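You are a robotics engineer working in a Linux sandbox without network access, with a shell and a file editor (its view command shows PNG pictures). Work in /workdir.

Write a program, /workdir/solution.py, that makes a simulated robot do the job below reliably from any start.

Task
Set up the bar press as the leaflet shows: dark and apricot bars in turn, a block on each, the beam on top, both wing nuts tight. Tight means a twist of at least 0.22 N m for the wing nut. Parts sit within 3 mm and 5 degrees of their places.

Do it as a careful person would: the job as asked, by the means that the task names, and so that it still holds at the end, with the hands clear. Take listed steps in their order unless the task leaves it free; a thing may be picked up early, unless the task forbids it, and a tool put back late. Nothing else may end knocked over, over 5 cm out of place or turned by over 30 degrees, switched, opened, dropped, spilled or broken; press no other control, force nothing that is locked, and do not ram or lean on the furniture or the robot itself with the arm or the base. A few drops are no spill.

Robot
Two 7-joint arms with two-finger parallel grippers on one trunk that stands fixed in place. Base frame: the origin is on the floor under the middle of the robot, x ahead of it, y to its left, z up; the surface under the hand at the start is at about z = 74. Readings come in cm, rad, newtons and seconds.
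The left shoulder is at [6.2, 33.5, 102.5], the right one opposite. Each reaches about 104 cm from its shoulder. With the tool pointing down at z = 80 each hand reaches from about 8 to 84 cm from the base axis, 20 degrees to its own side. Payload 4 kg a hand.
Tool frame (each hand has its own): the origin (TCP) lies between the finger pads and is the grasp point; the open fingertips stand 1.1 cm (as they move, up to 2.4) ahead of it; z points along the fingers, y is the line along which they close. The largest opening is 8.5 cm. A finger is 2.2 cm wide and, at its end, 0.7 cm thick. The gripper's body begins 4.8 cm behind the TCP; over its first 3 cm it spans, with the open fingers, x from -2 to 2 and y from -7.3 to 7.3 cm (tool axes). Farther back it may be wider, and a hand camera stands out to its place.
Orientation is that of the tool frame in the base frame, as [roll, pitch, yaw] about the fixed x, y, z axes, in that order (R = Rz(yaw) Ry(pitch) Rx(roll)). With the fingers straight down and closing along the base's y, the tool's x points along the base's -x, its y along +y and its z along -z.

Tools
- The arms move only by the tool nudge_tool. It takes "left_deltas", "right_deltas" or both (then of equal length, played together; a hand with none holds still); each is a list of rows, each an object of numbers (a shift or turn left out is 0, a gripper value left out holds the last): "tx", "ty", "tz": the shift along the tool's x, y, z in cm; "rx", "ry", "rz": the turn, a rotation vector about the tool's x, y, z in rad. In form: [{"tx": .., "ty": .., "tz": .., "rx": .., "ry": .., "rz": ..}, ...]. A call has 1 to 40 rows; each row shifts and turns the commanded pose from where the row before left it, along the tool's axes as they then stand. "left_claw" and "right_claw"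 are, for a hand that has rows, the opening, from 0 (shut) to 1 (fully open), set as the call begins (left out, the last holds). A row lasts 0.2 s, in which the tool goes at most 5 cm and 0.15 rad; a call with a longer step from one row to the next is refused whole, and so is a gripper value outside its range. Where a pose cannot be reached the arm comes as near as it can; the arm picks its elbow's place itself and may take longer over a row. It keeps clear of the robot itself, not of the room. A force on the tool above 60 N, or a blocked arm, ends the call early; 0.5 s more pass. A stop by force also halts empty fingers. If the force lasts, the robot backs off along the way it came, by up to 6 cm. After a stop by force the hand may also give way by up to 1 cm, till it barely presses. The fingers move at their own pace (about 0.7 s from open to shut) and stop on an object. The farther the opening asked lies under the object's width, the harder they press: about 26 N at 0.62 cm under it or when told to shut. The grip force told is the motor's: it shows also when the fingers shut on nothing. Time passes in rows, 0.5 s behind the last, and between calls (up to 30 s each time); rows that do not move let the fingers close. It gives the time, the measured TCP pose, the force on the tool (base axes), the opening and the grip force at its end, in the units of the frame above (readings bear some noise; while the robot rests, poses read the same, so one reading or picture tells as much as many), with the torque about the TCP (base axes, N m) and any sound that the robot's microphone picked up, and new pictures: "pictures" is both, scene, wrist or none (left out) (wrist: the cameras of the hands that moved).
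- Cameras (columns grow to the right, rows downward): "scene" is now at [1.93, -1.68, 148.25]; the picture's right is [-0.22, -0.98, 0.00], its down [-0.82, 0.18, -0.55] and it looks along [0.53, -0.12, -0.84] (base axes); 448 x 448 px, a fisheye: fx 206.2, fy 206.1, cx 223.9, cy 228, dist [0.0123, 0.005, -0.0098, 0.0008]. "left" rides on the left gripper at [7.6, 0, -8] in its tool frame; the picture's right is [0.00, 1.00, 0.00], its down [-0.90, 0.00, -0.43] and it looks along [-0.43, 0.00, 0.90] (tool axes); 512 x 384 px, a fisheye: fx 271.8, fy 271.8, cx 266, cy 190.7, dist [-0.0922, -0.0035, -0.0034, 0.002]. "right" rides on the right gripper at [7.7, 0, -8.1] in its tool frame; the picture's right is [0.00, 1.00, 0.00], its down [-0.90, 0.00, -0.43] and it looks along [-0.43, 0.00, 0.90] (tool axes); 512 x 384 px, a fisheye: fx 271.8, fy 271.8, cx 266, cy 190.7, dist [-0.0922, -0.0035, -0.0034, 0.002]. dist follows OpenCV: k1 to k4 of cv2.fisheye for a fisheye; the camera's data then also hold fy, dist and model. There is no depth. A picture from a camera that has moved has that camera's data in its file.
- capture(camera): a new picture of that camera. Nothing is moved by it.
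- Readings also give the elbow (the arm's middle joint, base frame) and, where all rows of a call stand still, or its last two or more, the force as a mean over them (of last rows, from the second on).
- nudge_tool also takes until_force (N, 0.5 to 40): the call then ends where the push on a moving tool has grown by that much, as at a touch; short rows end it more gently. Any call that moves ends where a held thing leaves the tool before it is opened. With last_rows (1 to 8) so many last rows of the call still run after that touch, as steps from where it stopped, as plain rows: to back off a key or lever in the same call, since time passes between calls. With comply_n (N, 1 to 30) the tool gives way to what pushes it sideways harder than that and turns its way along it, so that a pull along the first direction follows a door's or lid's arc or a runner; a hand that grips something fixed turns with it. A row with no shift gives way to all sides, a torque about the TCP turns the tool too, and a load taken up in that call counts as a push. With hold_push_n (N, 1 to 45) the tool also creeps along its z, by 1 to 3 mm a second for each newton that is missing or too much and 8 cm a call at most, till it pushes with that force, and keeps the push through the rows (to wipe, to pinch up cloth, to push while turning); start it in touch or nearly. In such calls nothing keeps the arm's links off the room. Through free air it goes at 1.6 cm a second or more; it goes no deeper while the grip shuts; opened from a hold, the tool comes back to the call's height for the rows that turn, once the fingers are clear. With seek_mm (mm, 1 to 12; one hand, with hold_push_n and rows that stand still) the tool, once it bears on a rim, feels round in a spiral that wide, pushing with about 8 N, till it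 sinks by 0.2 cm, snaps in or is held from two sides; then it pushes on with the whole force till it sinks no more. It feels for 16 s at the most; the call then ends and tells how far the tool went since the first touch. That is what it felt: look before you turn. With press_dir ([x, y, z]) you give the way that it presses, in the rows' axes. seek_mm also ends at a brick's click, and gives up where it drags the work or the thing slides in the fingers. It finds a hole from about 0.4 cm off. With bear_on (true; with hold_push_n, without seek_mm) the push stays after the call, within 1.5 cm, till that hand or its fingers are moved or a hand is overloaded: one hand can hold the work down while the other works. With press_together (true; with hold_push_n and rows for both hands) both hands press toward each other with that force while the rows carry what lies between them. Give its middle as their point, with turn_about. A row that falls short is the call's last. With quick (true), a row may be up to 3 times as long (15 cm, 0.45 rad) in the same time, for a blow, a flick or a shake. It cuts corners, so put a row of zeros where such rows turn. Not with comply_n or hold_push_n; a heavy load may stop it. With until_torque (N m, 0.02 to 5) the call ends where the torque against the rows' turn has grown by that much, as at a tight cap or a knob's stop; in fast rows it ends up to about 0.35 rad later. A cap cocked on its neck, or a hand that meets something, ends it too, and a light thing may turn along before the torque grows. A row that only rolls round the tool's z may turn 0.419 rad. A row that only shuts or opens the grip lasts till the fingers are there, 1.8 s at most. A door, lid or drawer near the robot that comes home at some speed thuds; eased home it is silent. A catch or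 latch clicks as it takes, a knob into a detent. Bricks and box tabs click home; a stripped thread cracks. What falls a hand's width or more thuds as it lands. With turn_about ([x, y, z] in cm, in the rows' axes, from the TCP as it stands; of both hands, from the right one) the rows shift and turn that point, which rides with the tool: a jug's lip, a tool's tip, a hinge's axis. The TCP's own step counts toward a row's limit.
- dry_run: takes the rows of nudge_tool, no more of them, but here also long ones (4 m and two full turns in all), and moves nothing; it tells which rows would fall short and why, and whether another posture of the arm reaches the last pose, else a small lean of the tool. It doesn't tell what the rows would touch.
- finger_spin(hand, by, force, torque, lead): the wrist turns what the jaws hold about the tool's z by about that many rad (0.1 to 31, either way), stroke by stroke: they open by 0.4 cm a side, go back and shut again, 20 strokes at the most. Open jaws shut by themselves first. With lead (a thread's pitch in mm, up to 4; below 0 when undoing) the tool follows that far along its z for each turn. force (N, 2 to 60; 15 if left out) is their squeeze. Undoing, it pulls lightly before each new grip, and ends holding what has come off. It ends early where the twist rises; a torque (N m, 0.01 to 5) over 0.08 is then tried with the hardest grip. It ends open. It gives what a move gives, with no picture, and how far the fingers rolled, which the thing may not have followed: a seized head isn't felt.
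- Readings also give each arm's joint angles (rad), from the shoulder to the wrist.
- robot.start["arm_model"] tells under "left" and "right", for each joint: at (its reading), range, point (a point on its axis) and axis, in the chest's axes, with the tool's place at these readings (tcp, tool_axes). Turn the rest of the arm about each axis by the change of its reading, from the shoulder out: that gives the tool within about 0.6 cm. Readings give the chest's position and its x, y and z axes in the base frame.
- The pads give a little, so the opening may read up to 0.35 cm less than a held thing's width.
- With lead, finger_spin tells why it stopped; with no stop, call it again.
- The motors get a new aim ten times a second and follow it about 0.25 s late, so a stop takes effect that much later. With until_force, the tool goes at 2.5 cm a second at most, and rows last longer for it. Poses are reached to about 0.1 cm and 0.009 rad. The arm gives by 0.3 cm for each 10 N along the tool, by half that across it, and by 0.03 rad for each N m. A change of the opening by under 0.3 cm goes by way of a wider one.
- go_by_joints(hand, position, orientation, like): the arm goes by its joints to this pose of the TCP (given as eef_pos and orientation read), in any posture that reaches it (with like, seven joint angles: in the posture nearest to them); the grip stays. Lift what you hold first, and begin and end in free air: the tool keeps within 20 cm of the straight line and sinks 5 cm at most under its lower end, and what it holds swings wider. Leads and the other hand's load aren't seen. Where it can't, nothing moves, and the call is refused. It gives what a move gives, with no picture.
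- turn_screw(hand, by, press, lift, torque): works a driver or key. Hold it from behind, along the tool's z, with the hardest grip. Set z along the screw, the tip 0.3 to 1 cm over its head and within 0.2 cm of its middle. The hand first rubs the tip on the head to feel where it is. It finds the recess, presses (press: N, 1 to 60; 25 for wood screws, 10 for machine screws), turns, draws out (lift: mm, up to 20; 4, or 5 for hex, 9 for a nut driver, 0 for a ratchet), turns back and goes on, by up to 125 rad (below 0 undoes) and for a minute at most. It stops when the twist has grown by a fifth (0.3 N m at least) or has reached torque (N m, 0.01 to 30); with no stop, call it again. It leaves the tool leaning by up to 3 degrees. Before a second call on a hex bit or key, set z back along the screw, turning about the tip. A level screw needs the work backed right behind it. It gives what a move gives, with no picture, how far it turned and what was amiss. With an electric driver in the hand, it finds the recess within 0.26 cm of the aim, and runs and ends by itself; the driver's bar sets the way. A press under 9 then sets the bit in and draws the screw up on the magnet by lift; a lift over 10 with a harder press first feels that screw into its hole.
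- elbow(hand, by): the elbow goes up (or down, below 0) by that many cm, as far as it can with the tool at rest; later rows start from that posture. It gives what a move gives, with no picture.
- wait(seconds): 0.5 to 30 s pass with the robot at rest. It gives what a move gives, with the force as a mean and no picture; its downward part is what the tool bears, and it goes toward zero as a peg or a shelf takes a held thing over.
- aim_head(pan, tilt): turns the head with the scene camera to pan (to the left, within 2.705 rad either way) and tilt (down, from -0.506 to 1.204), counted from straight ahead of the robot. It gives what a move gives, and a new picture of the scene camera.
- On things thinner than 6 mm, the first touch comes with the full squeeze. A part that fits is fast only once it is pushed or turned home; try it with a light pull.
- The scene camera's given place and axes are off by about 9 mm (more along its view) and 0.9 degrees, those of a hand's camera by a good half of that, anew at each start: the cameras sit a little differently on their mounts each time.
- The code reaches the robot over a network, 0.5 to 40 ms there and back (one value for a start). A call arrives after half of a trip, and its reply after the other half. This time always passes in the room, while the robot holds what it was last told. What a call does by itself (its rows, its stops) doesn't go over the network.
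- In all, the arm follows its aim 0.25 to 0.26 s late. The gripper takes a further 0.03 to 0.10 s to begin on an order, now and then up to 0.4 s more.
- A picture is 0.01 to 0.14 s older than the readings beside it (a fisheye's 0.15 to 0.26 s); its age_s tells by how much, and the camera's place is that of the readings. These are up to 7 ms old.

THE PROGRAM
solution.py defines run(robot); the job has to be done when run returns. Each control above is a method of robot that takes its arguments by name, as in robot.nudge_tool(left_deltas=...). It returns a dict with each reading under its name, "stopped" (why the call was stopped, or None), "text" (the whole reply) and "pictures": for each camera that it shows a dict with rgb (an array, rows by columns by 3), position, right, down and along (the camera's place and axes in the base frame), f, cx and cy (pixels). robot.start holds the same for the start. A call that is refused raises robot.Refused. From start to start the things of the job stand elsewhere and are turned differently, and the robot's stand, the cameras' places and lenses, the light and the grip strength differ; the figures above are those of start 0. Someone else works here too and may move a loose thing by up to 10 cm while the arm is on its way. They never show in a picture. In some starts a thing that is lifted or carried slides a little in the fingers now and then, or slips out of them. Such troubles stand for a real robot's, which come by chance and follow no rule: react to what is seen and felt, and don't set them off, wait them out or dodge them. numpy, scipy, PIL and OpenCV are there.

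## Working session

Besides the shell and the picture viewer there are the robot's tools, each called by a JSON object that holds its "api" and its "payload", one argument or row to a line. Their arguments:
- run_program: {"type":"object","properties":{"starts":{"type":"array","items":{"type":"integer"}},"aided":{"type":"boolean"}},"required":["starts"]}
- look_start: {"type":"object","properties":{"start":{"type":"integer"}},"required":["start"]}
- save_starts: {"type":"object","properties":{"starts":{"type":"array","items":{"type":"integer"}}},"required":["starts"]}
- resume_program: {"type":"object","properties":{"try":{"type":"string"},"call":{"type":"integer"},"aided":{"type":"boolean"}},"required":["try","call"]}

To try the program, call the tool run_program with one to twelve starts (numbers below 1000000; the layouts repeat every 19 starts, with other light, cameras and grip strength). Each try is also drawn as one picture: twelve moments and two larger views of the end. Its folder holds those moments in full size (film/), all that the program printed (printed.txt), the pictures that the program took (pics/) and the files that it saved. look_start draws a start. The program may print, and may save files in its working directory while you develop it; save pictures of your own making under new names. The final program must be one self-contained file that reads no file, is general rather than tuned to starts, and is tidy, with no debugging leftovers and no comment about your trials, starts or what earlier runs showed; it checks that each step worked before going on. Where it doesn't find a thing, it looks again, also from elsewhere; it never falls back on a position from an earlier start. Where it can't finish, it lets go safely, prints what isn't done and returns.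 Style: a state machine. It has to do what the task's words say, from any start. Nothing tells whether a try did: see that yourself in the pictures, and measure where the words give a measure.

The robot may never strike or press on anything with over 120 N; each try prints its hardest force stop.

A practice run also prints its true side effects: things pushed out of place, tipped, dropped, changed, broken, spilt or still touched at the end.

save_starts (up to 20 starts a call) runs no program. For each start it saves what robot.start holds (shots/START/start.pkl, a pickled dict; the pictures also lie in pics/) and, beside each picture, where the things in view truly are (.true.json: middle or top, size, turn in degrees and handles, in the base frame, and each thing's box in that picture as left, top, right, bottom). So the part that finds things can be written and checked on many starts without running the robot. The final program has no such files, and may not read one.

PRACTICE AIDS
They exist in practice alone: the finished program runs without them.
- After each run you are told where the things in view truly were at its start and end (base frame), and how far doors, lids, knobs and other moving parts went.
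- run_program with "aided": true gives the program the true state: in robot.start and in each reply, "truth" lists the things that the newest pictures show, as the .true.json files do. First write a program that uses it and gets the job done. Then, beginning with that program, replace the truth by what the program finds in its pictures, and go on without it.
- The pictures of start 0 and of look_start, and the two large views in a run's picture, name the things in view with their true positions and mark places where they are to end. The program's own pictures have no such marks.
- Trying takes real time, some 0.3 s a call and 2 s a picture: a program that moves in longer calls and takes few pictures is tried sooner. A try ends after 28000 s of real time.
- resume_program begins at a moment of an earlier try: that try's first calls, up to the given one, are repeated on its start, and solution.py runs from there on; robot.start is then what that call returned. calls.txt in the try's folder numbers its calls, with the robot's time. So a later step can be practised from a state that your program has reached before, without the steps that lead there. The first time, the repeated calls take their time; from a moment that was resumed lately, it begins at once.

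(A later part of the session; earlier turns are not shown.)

```bash
cd /workdir; cat src/d_arms.py src/e_find.py
```

```text
# ---------------------------------------------------------------- arms

class Setback(Exception):
    """A step did not work out; the text says how."""


class Kinematics:
    """One arm with its elbow on top, to tell beforehand which poses it reaches."""

    UPPER_ARM, FOREARM, WRIST_TO_TCP = 42.1, 31.4, 31.0

    def __init__(self, start, hand):
        model = start["arm_model"][hand]
        chest = shift(*start["chest position"])
        chest[:3, :3] = np.array(start["chest axes"]).T
        self.limits = np.array(model["range"])
        self.shoulder = apply(chest, [*model["point"][0][:2], model["point"][1][2]])
        self.sense = np.sign(model["axis"][0][2])
        self.other_arm, self.leftmost = None, np.inf

    def wrist(self, pose):
        """The wrist as seen from the shoulder."""
        return pose[:3, 3] - self.WRIST_TO_TCP * pose[:3, 2] - self.shoulder

    def bearing(self, pose):
        x, y, _ = self.wrist(pose)
        return np.arctan2(y, x)

    def posture(self, pose):
        """The seven joint angles for a pose; the arm is stretched out if the pose is too far."""
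        wrist, upper, fore = self.wrist(pose), self.UPPER_ARM, self.FOREARM
        bend = np.arccos(np.clip((wrist @ wrist - upper ** 2 - fore ** 2) / (2 * upper * fore), -1, 1))
        lean = np.arctan2(np.hypot(*wrist[:2]), wrist[2]) - np.arctan2(fore * np.sin(bend), upper + fore * np.cos(bend))
        hand = inverse(turn(z=self.bearing(pose)) @ turn(y=lean + bend)) @ pose @ HALF_TURN
        twist, flex, roll = np.arctan2(hand[1, 2], hand[0, 2]), np.arccos(hand[2, 2]), np.arctan2(hand[2, 1], -hand[2, 0])
        return np.array([self.sense * self.bearing(pose), lean, 0, bend, -self.sense * twist, flex, -self.sense * roll])

    def attitude(self, joints):
        """How the tool is turned in such a posture."""
        bearing, _, _, _, twist, _, roll = self.sense * joints
        return turn(z=bearing) @ turn(y=joints[1] + joints[3]) @ turn(z=-twist) @ turn(y=joints[5]) @ turn(z=np.pi - roll)

    def skeleton(self, pose, joints):
        """Points along the middle of the arm and the hand."""
        bearing, lean = self.sense * joints[0], joints[1]
        elbow = self.UPPER_ARM * np.array([np.sin(lean) * np.cos(bearing), np.sin(lean) * np.sin(bearing), np.cos(lean)])
        knots = self.shoulder + np.array([np.zeros(3), elbow, self.wrist(pose), pose[:3, 3] - self.shoulder])
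        return np.linspace(knots[:-1], knots[1:], 8).reshape(-1, 3)

    def spare(self, pose):
        """How much room the arm has left at the pose, in rad; below zero if it is too little."""
        joints = self.posture(pose)
        low = np.maximum(self.limits[:, 0] + 0.2, (-1.33, -9, -9, -9, -1.7, 0.2, -9))
        high = np.minimum(self.limits[:, 1] - (0, 0.2, 0, 0.05, 0, 0.1, 0.2), (1.33, 9, 9, 9, 1.7, 9, 9))
        spare = min((joints - low).min(), (high - joints).min())
        if spare <= 0:
            return spare
        skeleton = self.skeleton(pose, joints)
        return min(spare, (cdist(skeleton, self.other_arm).min() - 16) / 20, (self.leftmost - skeleton[:, 1].max()) / 20)

    def within_reach(self, pose):
        """The pose, drawn level toward the shoulder as far as is needed to reach it easily."""
        wrist = self.wrist(pose)
        excess = np.hypot(*wrist[:2]) - np.sqrt(72.0 ** 2 - wrist[2] ** 2)
        return shift(*-max(excess, 0) * unit(wrist[:2])) @ pose


def tool_pose(position, yaw, pitch=0.0):
    """Fingers down with the camera toward `yaw`; a pitch above zero lifts the camera's view."""
    return shift(*position) @ turn(z=yaw + np.pi) @ turn(y=-pitch) @ FINGERS_DOWN


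def view_pose(target, distance, yaw, slant=0.0):
    """The tool pose whose camera sees the target, clear of the fingers, `slant` off the vertical."""
    pose = tool_pose((0, 0, 0), yaw, slant - 0.26)
    pose[:3, 3] = target - apply(pose, (7.6 - 0.26 * distance, 0, 0.966 * distance - 8))
    return pose


class Arms:
    """The robot's two arms and hand cameras, with the newest readings."""

    MAX_ROWS = 40

    def __init__(self, robot):
        self.robot, self.reading = robot, dict(robot.start)
        self.kinematics = {hand: Kinematics(robot.start, hand) for hand in HANDS}
        self.given_mounts = {hand: inverse(self.pose(hand)) @ camera_pose(robot.start["pictures"][hand]) for hand in HANDS}
        self.mounts = dict(self.given_mounts)

    def call(self, tool, **arguments):
        try:
            reply = getattr(self.robot, tool)(**arguments)
        except self.robot.Refused as refusal:
            raise Setback(f"{tool} was refused: {refusal}") from None
        self.reading.update(reply)
        return reply

    def pose(self, hand):
        pose = shift(*self.reading[f"{hand}_eef_pos"])
        pose[:3, :3] = Rotation.from_euler("xyz", self.reading[f"{hand}_orientation"]).as_matrix()
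        return pose

    def joints(self, hand):
        return np.array(self.reading[f"{hand}_joint angles"])

    def elbow_swing(self, hand):
        """How far the upper arm is rolled from the posture with the elbow on top."""
        return abs(self.joints(hand)[2])

    def is_twisted(self, hand):
        return self.elbow_swing(hand) > 1 or abs(self.joints(hand)[4]) > 2.2

    def opening(self, hand):
        return self.reading[f"{hand}_grip_width"]

    def force(self, hand):
        return np.array(self.reading[f"{hand}_wrist_force"])

    def torque(self, hand):
        return np.array(self.reading[f"{hand}_ft_torque"])

    def wait(self, seconds=0.5):
        self.call("wait", seconds=seconds)

    def look(self, *hands):
        """A picture from each of these hands, once the arms are at rest."""
        self.wait()
        return [View(self.robot.capture(camera=hand)["pictures"][hand], hand, self.pose(hand),
                     self.opening(hand), self.mounts) for hand in hands]

    def leg(self, hand, start, goal, speed):
        """Poses along a straight line, a row apart. A wide turn is made the way that the joints allow."""
        arm, swing = self.kinematics[hand], rotation_vector(inverse(start) @ goal)
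        first, last = arm.posture(start), arm.posture(goal)
        first[6] = self.joints(hand)[6] + wrap(first[6] - self.joints(hand)[6])

        def pose_at(share):
            pose = arm.attitude(first + share * (last - first)) if np.linalg.norm(swing) > 0.3 else start @ turn(*share * swing)
            pose[:3, 3] = start[:3, 3] + share * (goal - start)[:3, 3]
            return pose

        distance, angle = 20 * np.max([gap(pose_at(k / 20), pose_at((k + 1) / 20)) for k in range(20)], axis=0)
        count = int(np.ceil(max(distance / speed, angle / min(0.14, 0.07 * speed), 1)))
        pace = np.minimum(np.arange(1, count + 4), np.arange(count + 3, 0, -1)).clip(max=3) if count > 2 else np.ones(count)
        return [pose_at(share) for share in np.cumsum(pace) / pace.sum()]

    @staticmethod
    def row(step):
        values = np.r_[step[:3, 3], rotation_vector(step)]
        return dict(zip(("tx", "ty", "tz", "rx", "ry", "rz"), values.tolist()))

    def rows(self, poses):
        return [self.row(inverse(a) @ b) for a, b in zip(poses, poses[1:])]

    def nudge(self, rows, **options):
        """Plays the rows of each hand; tells why the robot stopped early, or None."""
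        count = max(map(len, rows.values()))
        for first in range(0, count, self.MAX_ROWS):
            chunk = {f"{hand}_deltas": (steps + [{}] * count)[first:min(first + self.MAX_ROWS, count)]
                     for hand, steps in rows.items()}
            stopped = self.call("nudge_tool", **chunk, **options)["stopped"]
            if stopped:
                return stopped
        return None

    def move(self, routes, speed=4.5, **options):
        """Takes each hand along its list of poses, `speed` cm a row. A blocked arm goes back a little."""
        trails = {hand: [self.pose(hand)] for hand in routes}
        for hand, trail in trails.items():
            for goal in routes[hand]:
                trail += self.leg(hand, trail[-1], goal, speed)
        stopped = self.nudge({hand: self.rows(trail) for hand, trail in trails.items()}, **options)
        for hand, trail in trails.items() if "blocked" in (stopped or "") else ():
            here = self.pose(hand)
            reached = np.argmin([np.dot(gap(here, pose), (1, 30)) for pose in trail])
            self.nudge({hand: self.rows([here] + self.leg(hand, here, trail[max(0, reached - 4)], 2))})
        return stopped

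    def take_posture(self, hand, goal):
        """Goes to a pose in free air by the joints, which puts the elbow on top."""
        self.call("go_by_joints", hand=hand, position=goal[:3, 3].tolist(),
                  orientation=Rotation.from_matrix(goal[:3, :3]).as_euler("xyz").tolist(),
                  like=self.kinematics[hand].posture(goal).tolist())

    def settle(self, hand, goal, tip):
        """Goes to a pose close by, exactly for the point `tip` of the tool frame. Tells whether the way was free.

        The arm ignores tiny steps, so each correction rides on a larger one.
        """
        if self.move({hand: [goal]}, speed=0.5, until_force=4):
            return False
        for gain in (0.8, 0.6, 0.6, 0.6):
            error = rotation_vector(inverse(self.pose(hand)) @ goal)
            if abs(error[2]) < 0.003 and np.linalg.norm(error) < 0.01:
                break
            self.nudge({hand: [self.row(turn(z=0.025)), self.row(turn(z=-0.025) @ turn(*gain * error))]}, until_force=4)
        for gain in (0.9, 0.7, 0.7, 0.7):
            error = apply(goal, tip) - apply(self.pose(hand), tip)
            if np.linalg.norm(error * (1, 1, 0.3)) < 0.03:
                break
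            rows = self.steps(hand, gain * error + (0, 0, 0.4), 1) + self.steps(hand, (0, 0, -0.4), 0.2)
            if self.nudge({hand: rows}, until_force=4):
                return False
        return True

    def roll(self, hand, angle, step=0.4, **options):
        """Rolls the hand about its own axis, clockwise as seen from the wrist."""
        count = max(1, int(np.ceil(abs(angle) / step)))
        return self.nudge({hand: [{"rz": angle / count}] * count}, **options)

    def rolled(self, hand):
        """How far the last joint is rolled clockwise from the middle of its range."""
        return -self.kinematics[hand].sense * self.joints(hand)[6]

    def steps(self, hand, travel, length):
        """Rows of up to that length that shift the hand by a vector."""
        count = max(1, int(np.ceil(np.linalg.norm(travel) / length - 1e-6)))
        return [self.row(shift(*np.array(travel) @ self.pose(hand)[:3, :3] / count))] * count

    def set_opening(self, hand, opening):
        self.nudge({hand: [{}]}, **claw(hand, opening))

    def body(self, hand):
        """The hand as a thing that is in the way."""
        return Thing(hand, hand_shape(round(self.opening(hand), 1)), self.pose(hand))


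def claw(hand, opening):
    return {} if opening is None else {f"{hand}_claw": float(np.clip(opening / FULL_OPENING, 0, 1))}


def other_hand(hand):
    return HANDS[1 - HANDS.index(hand)]
# ---------------------------------------------------------------- finding things

@dataclass
class Kind:
    """How to find one kind of thing: it shows as `stencil` in `colour` on the plan at height `level`.

    `rests` are the poses it may have, from that spot of the plan; `spread` tells how far it may be off them.
    """
    shape: Shape
    colour: object
    outline: object
    level: float
    stencil: list
    rests: list
    yaws: tuple = (0, 180)
    least_match: float = 0.45


def patch(length, width, margin=1.0):
    """The stencil of a rectangle with these half sizes that stands out from what is around it."""
    sides = [box(length, (s * (width + 0.3), s * (width + 0.3 + margin)), 1) for s in (-1, 1)]
    ends = [box((s * (length + 0.3), s * (length + 0.3 + margin)), width, 1) for s in (-1, 1)]
    return [(1, [box(length, width, 1)]), (-0.6, sides), (-0.4, ends)]


def on_level(shape, attitude):
    """The pose of the shape in that attitude, over the origin and just touching its level."""
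    pose = attitude @ shift(*-shape.middle)
    return shift(z=-lowest(shape, pose)) @ pose


def resting(shape, spread, *rolls):
    """Poses of the shape rolled by these degrees, each with the spread."""
    return [(on_level(shape, turn(x=np.radians(roll))), spread) for roll in rolls]


MAT_STENCIL = [(2 * side, [box(42, (s * 18, s * (18 - 2 * side)), 1) for s in (-1, 1)]) for side in (1, -1)]
MAT_STENCIL += [(2 * side, [box((s * 42, s * (42 - 3 * side)), 18, 1) for s in (-1, 1)]) for side in (1, -1)]
BAR_RESTS = resting(BAR, FIXED_HEIGHT, 0, 90) + resting(BAR, PROPPED, 0, 35, -35)
BLOCK_RESTS = resting(BLOCK, FIXED_HEIGHT, 0, 90, -90, 111.8, -111.8, 180) + resting(BLOCK, PROPPED, 0, 30, -30)
NUT_ON_SIDE = [on_level(NUT, turn(x=np.pi / 2) @ turn(z=wing_up)) for wing_up in (-0.32, 0.32)]
NUT_ON_SIDE += [shift(z=0.15) @ on_level(NUT, turn(x=2.15))]
NUT_RESTS = [(turn(z=yaw) @ pose, FIXED_HEIGHT) for yaw in np.arange(0, 2 * np.pi, np.pi / 8)
             for pose in NUT_ON_SIDE + [on_level(NUT, np.eye(4))] * int(yaw < np.pi)]
GROUND = ("table", "mat", "tray")
KINDS = {
    "leaflet": Kind(LEAFLET, printed, white, 74.6, [(1, [box(21, (0.2, 4), 1)]), (-1.5, [box(21, (-2.5, -0.2), 1)])],
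                    [(shift(z=0.6) @ turn(x=-np.pi / 6), FIXED_HEIGHT * 3)], (-120, -60)),
    "mat": Kind(MAT, bluish, bluish, MAT_Z, MAT_STENCIL, [(shift(z=MAT_Z - TABLE_Z), FIXED_HEIGHT)], (70, 110), 0.15),
    "tray": Kind(TRAY, white, white, 76.2, patch(12, 5.75), [(np.eye(4), FIXED_HEIGHT)], least_match=0.3),
    "base": Kind(BASE, golden, golden, 77.7, patch(12.8, 6.6), [(shift(z=BASE_HEIGHT), FIXED_HEIGHT)], least_match=0.1),
    "wall": Kind(WALL, white, None, 80.3, patch(8.8, 0.5), [(shift(z=0.5), FIXED_HEIGHT)]),
    "plate": Kind(PLATE, steel, None, 79.4, patch(4.35, 0.15, 1.2), [(shift(z=0.4), FIXED_HEIGHT)], least_match=0.33),
    "beam": Kind(BEAM, brown, brown, 76.6, patch(12.6, 1.4), resting(BEAM, FIXED_HEIGHT, 0) + resting(BEAM, PROPPED, 0)),
    "apricot bar": Kind(BAR, apricot, golden, 76.6, patch(3.8, 1.3), BAR_RESTS),
    "block": Kind(BLOCK, golden, golden, 76.8, patch(3.9, 1.5), BLOCK_RESTS),
    "dark bar": Kind(BAR, brown, dark, 76.6, patch(3.8, 1.3), BAR_RESTS),
    "nut": Kind(NUT, busy, None, 76.0, [(1, [box(0.8, 0.8, 1)])], NUT_RESTS, (0, 1), 0.2),
}
COATS = {"apricot bar": apricot, "block": wooden, "dark bar": brown, "beam": brown}


def on_ground(point, things):
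    """The spot of the table, mat or tray under a point."""
    for name, level in (("tray", MAT_Z + 0.4), ("mat", MAT_Z)):
        if any(t.distance(np.array([[*point[:2], level - 0.1]]))[0] < 0 for t in things if t.name == name):
            return np.array([*point[:2], level])
    return np.array([*point[:2], TABLE_Z])


def best_views(views, thing, others, count=5):
    """The nearest views that show a good part of the thing."""
    points = apply(thing.pose, thing.shape.corners)
    showing = [view for view in views
               if view.sees(points).mean() > 0.3 + 0.4 * (thing.shape.high[0] < 5) and view.sees(points, others).mean() > 0.3]
    return sorted(showing, key=lambda view: np.linalg.norm(view.camera[:3, 3] - thing.middle))[:count]


def neighbours(thing, things, reach):
    points = apply(thing.pose, wireframe(thing.shape.boxes, 3))
    return [other for other in things if other is not thing and other.name not in GROUND and other.distance(points).min() < reach]


def off_colour(thing, views, others):
    """How far the thing's faces, as they are seen, fall short of the colour of its kind."""
    if thing.name not in COATS:
        return 0.0
    core = apply(thing.pose, wireframe(thing.shape.boxes + [[0.5], [-0.5]], 1.0))
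    shades = [sample(view.likeness(COATS[thing.name]), view.project(core)[None])[0, view.sees(core, others)] for view in views]
    return 2 * max(0, 0.45 - sum(shade.sum() for shade in shades) / max(1, sum(map(len, shades))))


def is_propped(thing, things):
    """Whether there is a step under the thing on which it could lean."""
    points = apply(thing.pose, thing.shape.wire)
    points[:, 2] = points[:, 2].min() + 0.6
    return any(other.distance(points).min() < 0 for other in things if other is not thing)


def misfit(thing, things):
    """By how many cm a thing cuts into others, or hangs in the air."""
    holder = BASE if thing.shape in (BEAM, NUT) else RACKS.get(thing.shape)
    rooms = {other: clearance(thing.shape, thing.pose, [other]) for other in things}
    cuts = sum(max(0, -0.2 - room) for other, room in rooms.items() if other.shape is not holder)
    return max(cuts, min(rooms.values(), default=3) - 0.4)


def refine(thing, views, things, spread):
    """Fits a thing that is roughly placed; gives the share of its edges that match."""
    kind, others = KINDS[thing.name], neighbours(thing, things, 12)
    views = best_views(views, thing, others)
    if len(views) < 2:
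        return 0.0
    if kind.outline:
        fit(thing, views, (14, 9, 6, 4), spread, others, kind.outline)
    else:
        fit(thing, views, (7, 5) if thing.shape is NUT else (4,), spread, others)
    match = fit(thing, views, (3, 2, 2), spread, others) - off_colour(thing, views, others)
    if spread is PROPPED:
        match -= 0.05 + 0.25 * (not is_propped(thing, things)) + misfit(thing, things)
    return match


def turn_slots_right(wall, views, others):
    """The outline of a wall does not tell which side the slots are on; their shade does."""
    profile = [(-0.3, 0), (-0.5, 1.1), (-0.5, 2.2), (-0.5, 3.3), (-0.3, 4.4)]
    slots = np.array([(k * SLOT_PITCH, y, z) for k in range(-2, 3) for y, z in profile])

    def shade(view, pose):
        spots = np.array([apply(pose, slots + (x, 0, 0)) for x in (-0.7, 0, 0.7)])
        before, within, after = np.log(sample(view.rgb, view.project(spots))[..., 1] + 6)
        seen = view.sees(spots[::2], [replace(wall, pose=pose), *others]).all(0)
        return (np.minimum(before, after) - within - 0.03)[seen].sum()

    log("  slots", [round(float(sum(shade(view, pose) for view in views)), 1) for pose in (wall.pose, wall.pose @ HALF_TURN)])
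    wall.pose = max(wall.pose, wall.pose @ HALF_TURN, key=lambda pose: sum(shade(view, pose) for view in views))


def find(name, views, area, things, count):
    """Up to `count` things of a kind in the area, apart from the known things; the clearest first."""
    if count < 1:
        return []
    kind = KINDS[name]
    plan = Plan(views, area, kind.level, [t for t in things if t.name in ("leaflet", "shoulder bar")])
    yaws = np.radians(np.arange(*kind.yaws, max(1.5, 30 / kind.shape.high[0])))
    picture = plan.paint(kind.colour)
    if name == "mat":  # paint over what lies on it
        picture = cv2.morphologyEx(np.maximum(picture, np.median(picture)), cv2.MORPH_CLOSE, np.ones((65, 65)))
    answer, yaw = plan.respond(picture, kind.stencil, yaws)
    found, taken = [], things
    for _ in range(count + 8):
        for thing in taken:
            near = answer > 0.1
            if thing.name == name or not {thing.name, name} & set(GROUND) and thing.shape is not RACKS.get(kind.shape):
                answer[near] *= thing.distance(plan.points[near], plumb=True) > 1.2
        peak = np.unravel_index(answer.argmax(), answer.shape)
        strength, spot = answer[peak], shift(*on_ground(plan.points[peak], things)) @ turn(z=yaw[peak])
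        if strength < 0.15 or sum(score > 2 * strength + kind.least_match + 0.2 for score, _ in found) >= count:
            break
        answer[np.linalg.norm(plan.points - plan.points[peak], axis=-1) < 3] = 0
        taken = [Thing(name, kind.shape, spot @ rest) for rest, _ in kind.rests]
        matches = [refine(guess, views, things, spread) for guess, (_, spread) in zip(taken, kind.rests)]
        taken = [taken[np.argmax(matches)]] if max(matches) > kind.least_match else []
        found += [(max(matches) + 2 * strength, thing) for thing in taken]
    return [thing for _, thing in sorted(found, key=lambda pair: -pair[0])[:count]]


def find_rack(part, views, things):
    """The rack in which the part stands, in a list that is empty if there is none."""
    shape, spot = RACKS[part.shape], shift(*part.pose[:2, 3], MAT_Z) @ turn(z=heading(part.pose))
    guesses = [Thing("rack", shape, spot @ shift(y=-slit)) for slit in shape.slits]
    others = [thing for thing in neighbours(part, things, 20) if thing.shape is not shape] + [part]
    matches = [fit(guess, best_views(views, part, others), (4, 2, 2), FIXED_HEIGHT * 0.2, others) for guess in guesses]
    log("rack", part.name, np.array(matches))
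    return [guesses[np.argmax(matches)]] if max(matches) > 0.35 else []
```

```bash
cd /workdir; cat src/e_locate.py src/f_grips.py src/g_cell.py
```

```text
# ---------------------------------------------------------------- finding a fallen thing

LEAST_SCORE = 0.8


class StrangeEdges:
    """The edges in a view that no known thing accounts for."""

    def __init__(self, view, things):
        smooth = cv2.GaussianBlur(np.sqrt(view.rgb), (0, 0), 0.7) * 100
        dx, dy = (cv2.Sobel(smooth, -1, k, 1 - k) for k in (1, 0))
        pixels = np.argwhere(cv2.Canny(dx.astype(np.int16), dy.astype(np.int16), 110, 240, L2gradient=True))[:, ::-1]
        slopes = np.stack([dx, dy], -1)[pixels[:, 1], pixels[:, 0]]
        slopes = slopes[np.arange(len(slopes)), np.linalg.norm(slopes, axis=2).argmax(1)]
        across, weight = unit(slopes), ramp(np.linalg.norm(slopes, axis=1), -200, 600)
        for thing in (thing for thing in things if len(thing.shape.points)):
            points, outward = visible_edges(view, thing, neighbours(thing, things, 4), False)
            if len(points) > 3:
                known = view.project(apply(thing.pose, points))
                normals = unit(view.project(apply(thing.pose, points + 0.01 * outward)) - known)
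                distance, nearest = cKDTree(known).query(pixels, 4)
                off = np.abs(((pixels[:, None] - known[nearest]) * normals[nearest]).sum(-1))
                parallel = np.abs((across[:, None] * normals[nearest]).sum(-1)) > 0.9
                weight[((distance < 6) & (off < 1.6) & parallel).any(1)] = 0
        pixels, edges = pixels[weight > 0], np.c_[across, weight][weight > 0]
        distance, nearest = cKDTree(pixels).query(np.moveaxis(np.indices(view.rgb.shape[:2])[::-1], 0, -1))
        self.view, self.table = view, np.dstack([distance, edges[nearest]]).astype(np.float32)

    def near(self, pixels):
        """For the nearest edge to each pixel: its distance, the way across it, and its weight."""
        column, row = (np.round(pixels[..., k]).astype(int).clip(0, self.table.shape[1 - k] - 1) for k in (0, 1))
        found = self.table[row, column]
        return found[..., 0], found[..., 1:3], found[..., 3]

    def support(self, points, tangents, tolerance):
        """How well edges in the view, within so many pixels, bear out these pieces of edges in space."""
        pixels = self.view.project(points)
        distance, across, weight = self.near(pixels)
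        skew = (unit(self.view.project(points + 0.05 * tangents) - pixels) * across).sum(-1)
        return weight * np.exp(-(distance / tolerance) ** 2 - (skew / 0.3) ** 2)


def edges_in_space(pictures, points, things):
    """Those of the points on which edges from several views meet, with the edge's direction and weight at each."""
    def weights(picture, points):
        distance, _, weight = picture.near(picture.view.project(points))
        return weight * (distance < 1.5)

    points = points[sum(weights(picture, points) > 0 for picture in pictures) >= 3]
    planes = []
    for picture in pictures:
        pixels = picture.view.project(points)
        slopes = [((picture.view.project(points + step) - pixels) * picture.near(pixels)[1]).sum(1) for step in 0.01 * np.eye(3)]
        planes.append(unit(np.transpose(slopes)) * np.sqrt(weights(picture, points) * picture.view.sees(points, things))[:, None])
    spreads, axes = np.linalg.eigh(np.einsum("vni,vnj->nij", planes, planes))
    weight = spreads.sum(1) - 40 * spreads[:, 0]
    keep = (weight > 2) & (spreads[:, 1] > 0.1)
    return points[keep], axes[keep, :, 0], weight[keep]


def frames_along(points, directions, random):
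    """A pose at each point, with its x along the direction and any roll about it."""
    sideways = unit(np.cross(directions, random.normal(size=directions.shape)))
    frames = np.tile(np.eye(4), (len(points), 1, 1))
    frames[:, :3] = np.stack([directions, sideways, np.cross(directions, sideways), points], -1)
    return frames


def distinct_best(shape, poses, merits, count):
    """The poses of highest merit, leaving out those that are much like a better one."""
    poses = poses[np.argsort(-merits)]
    marks = np.c_[poses[:, :3, :3] @ shape.middle + poses[:, :3, 3], 2.5 * np.abs(poses[:, :3, 0]), 1.5 * np.abs(poses[:, :3, 2])]
    _, first = np.unique(np.round(marks / 0.8), axis=0, return_index=True)
    return poses[np.sort(first)[:count]]


def jolts(shape, size, count, random):
    """Random small steps of a shape about its middle."""
    steps, arm = np.tile(np.eye(4), (count, 1, 1)), max(shape.high[0], 2)
    steps[:, :3, :3] = Rotation.from_rotvec(random.normal(size=(count, 3)) * size / np.array([2, arm, arm])).as_matrix()
    steps[:, :3, 3] = random.normal(size=(count, 3)) * size * (1.5, 0.6, 0.6) + shape.middle - steps[:, :3, :3] @ shape.middle
    return steps


def locate(name, views, centre, things, hints, doubts):
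    """The thing that lies anyhow near the centre, or None. It may well be at the `hints`, less so at the `doubts`.

    Its edges are laid at random on strange ones, the best tries are bred, and the best of those are fitted.
    """
    shape, random = KINDS[name].shape, np.random.default_rng(len(things))
    things = [thing for thing in things if thing.distance(centre[None])[0] < 24]
    pictures = [StrangeEdges(view, things) for view in views]
    area = around(centre, 9 + shape.high[0] / 2)
    grid = np.concatenate([level_grid(area, 0.2, z).reshape(-1, 3) for z in np.arange(TABLE_Z + 0.2, FREE_AIR_Z + 1, 0.2)])
    points, directions, weights = edges_in_space(pictures, grid, things)
    on_outline = (np.abs(shape.points - shape.middle) > (shape.high - shape.low) / 2 - 0.01).sum(1) >= 2
    telling = np.flatnonzero(on_outline | (shape is not WALL))

    def merit(poses, samples, tolerance):
        picks = telling[np.linspace(0, len(telling) - 1, samples).astype(int)]
        turns = poses[:, :3, :3].transpose(0, 2, 1)
        spots, tangents = shape.points[picks] @ turns + poses[:, None, :3, 3], shape.tangents[picks] @ turns
        return sum(picture.support(spots, tangents, tolerance) for picture in pictures).mean(1)

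    def score(guess):
        others = neighbours(guess, things, 10)
        match = fit(guess, views, (4, 3, 2, 2), ALL_FREE, others) - misfit(guess, things) - off_colour(guess, views, others)
        strangeness = merit(guess.pose[None], 200, 1.5)[0]
        guess.why = (round(match, 2), round(float(strangeness), 2), round(float(off_colour(guess, views, others)), 2))  # dev
        doubtful = any(np.linalg.norm(doubt.middle - guess.middle) < 2.5 for doubt in doubts)
        return match + 0.3 * strangeness - (match < 0.47) - 0.3 * doubtful

    poses = []
    if len(points):
        seen, own = random.choice(len(points), 60000, p=weights ** 4 / (weights ** 4).sum()), random.choice(telling, 60000)
        poses = (frames_along(points[seen], directions[seen] * random.choice((-1, 1), (len(seen), 1)), random)
                 @ np.linalg.inv(frames_along(shape.points[own], shape.tangents[own], random)))
        poses = poses[(poses[:, 2, :3] @ shape.corners.T).min(1) + poses[:, 2, 3] > TABLE_Z - 0.5]
        poses = distinct_best(shape, poses, merit(poses, 24, 5), 600)
        for size, count in ((0.4, 300), (0.3, 150), (0.2, 80), (0.15, 40), (0.1, 25), (0.06, 12)):
            poses = np.concatenate([poses, np.resize(poses, (6000, 4, 4)) @ jolts(shape, size, 6000, random)])
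            poses = distinct_best(shape, poses, merit(poses, 48, 1.5 + 7 * size), count)
    guesses = [Thing(name, shape, pose) for pose in (*hints, *poses)]
    scores = [score(guess) for guess in guesses]
    log("  locate", name, len(hints), [(int(k), round(float(scores[k]), 2), *map(float, guesses[k].why), guesses[k].middle.round(1).tolist()) for k in np.argsort(scores)[::-1][:3]])
    return guesses[np.argmax(scores)] if max(scores, default=0) > LEAST_SCORE else None
# ---------------------------------------------------------------- grips and places

@dataclass(eq=False)
class Grip:
    """The tool's pose in a thing's frame, the width between the pads, and how awkward the grip is.

    The open fingers leave `play` on each side. With a `cant`, the hand comes that much askew and the thing
    straightens between the closing pads.
    """
    pose: np.ndarray
    width: float
    cost: float
    play: float = 0.45
    cant: np.ndarray = None

    def on(self, thing):
        """The tool's pose for taking the thing."""
        return thing.pose @ (self.pose if self.cant is None else self.cant @ self.pose)

    def hand(self, gap_each_side):
        return hand_shape(self.opening(gap_each_side), self.width)

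    def opening(self, gap_each_side):
        return min(self.width + 2 * gap_each_side, FULL_OPENING)

    def spans(self, opening):
        """Whether shut fingers that stand at this opening have the thing between them."""
        return -min(0.45, 0.6 * self.width) < opening - self.width < 0.25


def grips(point, across, width, depths, degrees, sideways=(0,), cost=0.0):
    """Grips that close along the y of the axes `across` and come at the point from above or at an angle about that y.

    The fingertips pass the point by one of the `depths`; `sideways` shifts the point along x.
    """
    return [Grip(shift(x) @ shift(*point) @ across @ turn(z=flip) @ turn(y=np.radians(angle)) @ FINGERS_DOWN
                 @ shift(z=depth - fingertip_reach(width)), width, cost + 1.5 * (depths[0] - depth) + 0.25 * abs(x))
            for x in sideways for flip in (0, np.pi) for angle in degrees for depth in depths]


ALONG_X, ALONG_Y, ALONG_Z = turn(z=np.pi / 2), np.eye(4), turn(x=np.pi / 2)
LEANS = (0, -7, 7, -15, 15, -25, 25, -35, 35)
ALL_ROUND = range(-180, 180, 10)
FITTING_GRIPS = {
    WALL: grips((0, 0, 3.3), ALONG_Y, 1.0, [0.75], LEANS),
    PLATE: grips((0, 0, 2.6), ALONG_Y, 0.3, [0.85, 0.5, -0.25], LEANS, (0, -2.3, 2.3)),
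    BAR: grips((0, 0, 1.5), ALONG_Y, 3.0, [0.6, 0.3], LEANS, (0, -1.6, 1.6)),
    BLOCK: grips((0, 0, 2.9), ALONG_Y, 1.6, [1.0, 0.5], LEANS),
    BEAM: grips((0, 0, 0.9), ALONG_Y, 2.8, [0.65, 0.3], LEANS, (0, -3, 3, -6, 6))
    + [replace(grip, cant=shift(y=1.4 * side) @ turn(x=-angle * side) @ shift(y=-1.4 * side))
       for side in (-1, 1) for angle in (0.2, 0.28) for grip in grips((0, 0, 0.9), ALONG_Y, 2.8, [0.5], [0], cost=10 * angle)],
    NUT: grips((0, 0, 0.7), ALONG_Y, 1.75, [0.45], [0]),
}
OTHER_GRIPS = {
    WALL: grips((0, 0, 2.2), ALONG_Z, 4.4, [0.3, 0.1], ALL_ROUND, (0, -4, 4)),
    PLATE: grips((0, 0, 1.8), ALONG_Z, 3.6, [0.8, 0.05], ALL_ROUND, (0, -3, 3))
    + grips((0, 0, 1.8), ALONG_Y, 0.3, [0], ALL_ROUND[::2], (-3.4, 3.4)),
    BAR: grips((0, 0, 1), ALONG_X, 7.6, [0.5, 0.1, -0.3], ALL_ROUND, cost=0.5)
    + grips((0, 0, 1), ALONG_Y, 3.0, [0.5, 0.1, -0.3, -0.5], ALL_ROUND, (0, -2, 2))
    + grips((0, 0, 1), ALONG_Z, 2.0, [0.5, 0, -0.5], ALL_ROUND, (0, -2, 2)),
    BLOCK: grips((0, 0, 0.9), ALONG_X, 7.8, [0.5, 0.1], ALL_ROUND, cost=0.7) + grips((0, 0, 2.9), ALONG_X, 5.1, [0.5, 0.1], ALL_ROUND)
    + grips((0, 0, 1.8), ALONG_Z, 3.6, [0.5, 0.1], ALL_ROUND, cost=0.5) + grips((0, 0, 0.9), ALONG_Y, 3.1, [0.5, 0.1], ALL_ROUND, cost=0.3),
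    BEAM: grips((0, 0, 0.8), ALONG_Z, 1.6, [0.6], ALL_ROUND, (0, -5, 5))
    + grips((0, 0, 1.1), ALONG_Y, 2.8, [0.3, 0], ALL_ROUND, (0, -5, 5)),
    NUT: grips((0, 0, 0.7), ALONG_Y, 1.75, [0.3], LEANS) + grips((0, 0, 2.0), ALONG_Y, 0.36, [0.75, 0.5], LEANS, (-1.5, 1.5))
    + grips((0, 0, 0.52), ALONG_Z, 1.05, [-0.1, -0.25, -0.4], ALL_ROUND, (0, -0.4, 0.4)),
}
ALL_GRIPS = {shape: FITTING_GRIPS[shape] + OTHER_GRIPS[shape] for shape in FITTING_GRIPS}
TIGHT_GRIPS = {shape: [replace(grip, play=0.2) for grip in choices] for shape, choices in ALL_GRIPS.items()}
TIGHT_GRIPS[PLATE] = [replace(grip, play=0.2) for grip in
                      grips((0, 0, 1.8), ALONG_Z, 3.6, [0.4, 0.05], ALL_ROUND, np.linspace(-4.5, 4.5, 13))]
UPSIDE_DOWN = {shape: shift(z=shape.high[2]) @ turn(x=np.pi) for shape in (WALL, PLATE, BAR, BEAM)}


def same_poses(shape, pose):
    """All the poses in which the shape looks as it does in this one."""
    if shape is WALL:
        return [pose, pose @ UPSIDE_DOWN[WALL] @ HALF_TURN]
    poses = [pose, pose @ HALF_TURN]
    return poses + [p @ UPSIDE_DOWN[shape] for p in poses if shape in UPSIDE_DOWN]


def right_way_up(thing):
    """The thing in the one of its like poses that is most upright."""
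    return replace(thing, pose=max(same_poses(thing.shape, thing.pose), key=lambda pose: round(pose[2, 2], 3)))


def levelled(thing):
    """The thing laid exactly level on one of its faces, if it is all but so."""
    up = max(thing.pose[:3, :3].T, key=lambda axis: abs(axis[2]))
    pose = shift(*thing.middle) @ turn(*np.cross(up * np.sign(up[2]), (0, 0, 1))) @ shift(*-thing.middle) @ thing.pose
    return replace(thing, pose=pose) if np.abs(apply(pose - thing.pose, thing.shape.corners)).max() < 0.15 else thing


@dataclass(eq=False)
class Place:
    """Where a part goes, in the base's frame. It meets the press `entry` above its seat, and is let go up to `drop` above."""
    name: str
    seat: np.ndarray
    entry: float
    drop: float = 0.0
    part: Thing = None

    @property
    def dip(self):
        return 0.44 * (self.name == "wall")

    @property
    def slant(self):
        return shift(x=-0.3) @ turn(y=0.05) if self.name == "wall" else np.eye(4)

    @property
    def probes(self):
        steps = (0, 0.06, -0.06, 0.12, -0.12, 0.18, -0.18)
        if self.name == "wall":
            return [(0, y) for y in steps]
        return sorted(itertools.product(steps, (0, 0.12, -0.12)), key=lambda probe: np.hypot(*probe))[:9]


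def places():
    """The parts' places in the leaflet's order. The base's x points to the robot's left."""
    across, cells = turn(z=np.pi / 2), SLOT_PITCH * np.array([1.5, 0.5, -0.5, -1.5])
    return ([Place("wall", turn(z=yaw) @ shift(0, GROOVE_Y, -GROOVE_DEPTH), GROOVE_DEPTH) for yaw in (0, np.pi)]
            + [Place("plate", shift(k * SLOT_PITCH) @ across, MOULD_TOP) for k in (0, 1, -1, 2, -2)]
            + [Place(name, shift(x) @ across, MOULD_TOP, 3.0) for name, x in zip(["dark bar", "apricot bar"] * 2, cells)]
            + [Place("block", shift(x, 0, 2.0) @ across, MOULD_TOP - 2.0) for x in cells]
            + [Place("beam", shift(z=SHOULDER_TOP), STUD_TOP - SHOULDER_TOP)]
            + [Place("nut", shift(x, 0, SHOULDER_TOP + 1.6), STUD_TOP - SHOULDER_TOP - 1.6) for x in (-STUD_X, STUD_X)])


@dataclass
class Transfer:
    """A way to move a thing: the hand, its grip, the pose in which the thing is let go, and what for.

    A thing that is dragged has the `path` of the fingertips, as a list of steps; one that is handed over
    has the other hand's transfer as `onward`.
    """
    thing: Thing
    hand: str
    grip: Grip
    goal: np.ndarray
    cost: float
    purpose: str = "fit"
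    path: list = None
    onward: "Transfer" = None
# ---------------------------------------------------------------- moving about the table

PARKS = {"left": tool_pose((37, 44, 93), 0.25), "right": tool_pose((37, -48, 93), -0.5)}
SURVEY = {"left": [(36, 36), (64, 36), (64, 10), (36, 10)], "right": [(36, -16), (64, -16), (64, -44), (36, -44)]}
THREE_SIDES = ((1.9, 0.5), (0, 0.15), (-1.9, 0.45))
SIX_SIDES = ((2.0, 0.6), (1.0, 0.55), (0, 0.05), (0, -0.5), (-1.0, 0.55), (-2.0, 0.6))


class Cell:
    """The arms among the known things. As a rule one hand works while the other is parked."""

    def __init__(self, robot):
        self.arms = Arms(robot)
        self.things = [TABLE, SHOULDER_BAR]
        self.area, self.loads = None, {}
        self.busy = set(HANDS)
        self.sweeps = 0
        for hand, arm in self.arms.kinematics.items():
            self.arms.kinematics[other_hand(hand)].other_arm = arm.skeleton(PARKS[hand], arm.posture(PARKS[hand]))

    def named(self, *names):
        return [thing for thing in self.things if thing.name in names]

    def apart_from(self, part):
        return [thing for thing in self.things if thing is not part]

    @contextlib.contextmanager
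    def leaving_out(self, part):
        known, self.things = self.things, self.apart_from(part)
        try:
            yield
        finally:
            self.things = known

    def held(self, hand):
        """The hand's load, with its pose in the base frame."""
        return replace(self.loads[hand], pose=self.arms.pose(hand) @ self.loads[hand].pose)

    def is_free(self, hand, pose, also=()):
        return self.arms.kinematics[hand].spare(pose) > 0 and clearance(hand_shape(), pose, [*self.things, *also]) > 1

    def underside(self, hand, pose):
        """How low the hand and its load reach at that pose."""
        load = self.loads.get(hand)
        return min(lowest(hand_shape(1.0), pose), lowest(load.shape, pose @ load.pose) if load else np.inf)

    def raised(self, hand, pose, floor):
        """The pose lifted until the hand and its load are above the floor."""
        lift = floor - self.underside(hand, pose)
        return self.arms.kinematics[hand].within_reach(shift(z=lift) @ pose) if lift > 0.7 else pose

    def route(self, hand, goal):
        """Up and across to the goal or a pose over it; higher if the leaflet is in the way or the load swings low."""
        start = self.arms.pose(hand)
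        for floor in FREE_AIR_Z + np.array([0, 3, 7, 14]):
            up, over = self.raised(hand, start, floor), self.raised(hand, goal, floor)
            if all(self.underside(hand, pose) > FREE_AIR_Z - 0.8 and clearance(hand_shape(), pose, self.named("leaflet")) > 1
                   for pose in self.arms.leg(hand, up, over, 4.5)[::2]):
                break
        return [over] if up is start else [up, over]

    def go(self, hand, route, **options):
        stopped = self.arms.move({hand: route}, **options)
        if stopped:
            raise Setback(f"the {hand} arm was {stopped}")

    def feel(self, hand, travel, force, step=0.4):
        """Moves the hand by a vector, `step` cm a row, till it meets that force. Tells whether it did."""
        return self.arms.nudge({hand: self.arms.steps(hand, travel, step)}, until_force=force) is not None

    def lift_elbow(self, hand):
        if self.arms.elbow_swing(hand) > 0.6:
            log("elbow", self.arms.joints(hand))
            self.arms.call("elbow", hand=hand, by=20)

    def park(self, hand):
        """An arm that stays twisted goes by its joints, high over everything."""
        if hand not in self.busy:
            return
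        self.lift_elbow(hand)
        if self.arms.is_twisted(hand):
            log("untwist", self.arms.joints(hand))
            self.go(hand, [self.raised(hand, self.arms.pose(hand), FREE_AIR_Z + 17)])
            self.arms.take_posture(hand, shift(z=15) @ PARKS[hand])
        self.go(hand, self.route(hand, PARKS[hand]))
        self.lift_elbow(hand)
        log("parked", self.arms.joints(hand))
        self.busy.remove(hand)

    def travel(self, hand, goal, opening=None, alone=True):
        """Takes the hand to a pose, swiftly through free air and gently down among the things."""
        if alone:
            self.park(other_hand(hand))
        self.busy.add(hand)
        if self.arms.is_twisted(hand):
            self.park(hand)
            self.busy.add(hand)
        route = self.route(hand, goal)
        self.go(hand, route, **claw(hand, opening))
        self.lift_elbow(hand)
        if route[-1] is not goal:
            self.go(hand, [goal], speed=2, until_force=10)
        if gap(self.arms.pose(hand), goal)[0] > 1.5:
            raise Setback(f"the {hand} arm did not get where it should")

    def look_from(self, hand, pose, alone=True):
        self.travel(hand, pose, FULL_OPENING, alone)
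        return self.arms.look(hand)[0]

    def vantage(self, hand, target, distance, yaws, slants, sideways=0.0, also=()):
        """The first free pose that shows the target; yaws count from the way the shoulder faces it."""
        x, y, _ = target - self.arms.kinematics[hand].shoulder
        for yaw, slant, farther in itertools.product(yaws, slants, (0, 5)):
            pose = view_pose(target, distance + farther, np.arctan2(y, x) + yaw, slant) @ shift(y=sideways)
            if self.is_free(hand, pose, also):
                return pose
        return None

    def nearest_hands(self, point):
        return sorted(HANDS, key=lambda hand: np.linalg.norm(point - self.arms.kinematics[hand].shoulder))

    def look_round(self, target, distance, hands=None, sides=THREE_SIDES):
        """Views of a spot from several sides, each given as yaw and slant."""
        views = []
        for yaw, slant in sides:
            for hand in hands or self.nearest_hands(target):
                pose = self.vantage(hand, target, distance, yaw * np.array([1, 0.7, 0.4]), slant + np.array([0, -0.2, 0.2, -0.45, 0.4]))
                if pose is not None:
                    views.append(self.look_from(hand, pose))
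                    break
        return views

    def sweep(self):
        """Views of the whole table from both hands, each time from somewhat different spots."""
        aside, views = (0, 6, -6)[self.sweeps % 3], []
        self.sweeps += 1
        self.busy = set(HANDS)
        for hand in HANDS:
            self.go(hand, [self.raised(hand, self.arms.pose(hand), FREE_AIR_Z + 7)], **claw(hand, FULL_OPENING))
        for spots in zip(*SURVEY.values()):
            poses = {hand: view_pose(np.array([x, y + aside, MAT_Z]), 36, 0, 0.09) for hand, (x, y) in zip(HANDS, spots)}
            if views:
                self.arms.move({hand: [pose] for hand, pose in poses.items()})
            else:
                for hand, pose in poses.items():
                    self.arms.take_posture(hand, pose)
            views += self.arms.look(*HANDS)
        return views
```

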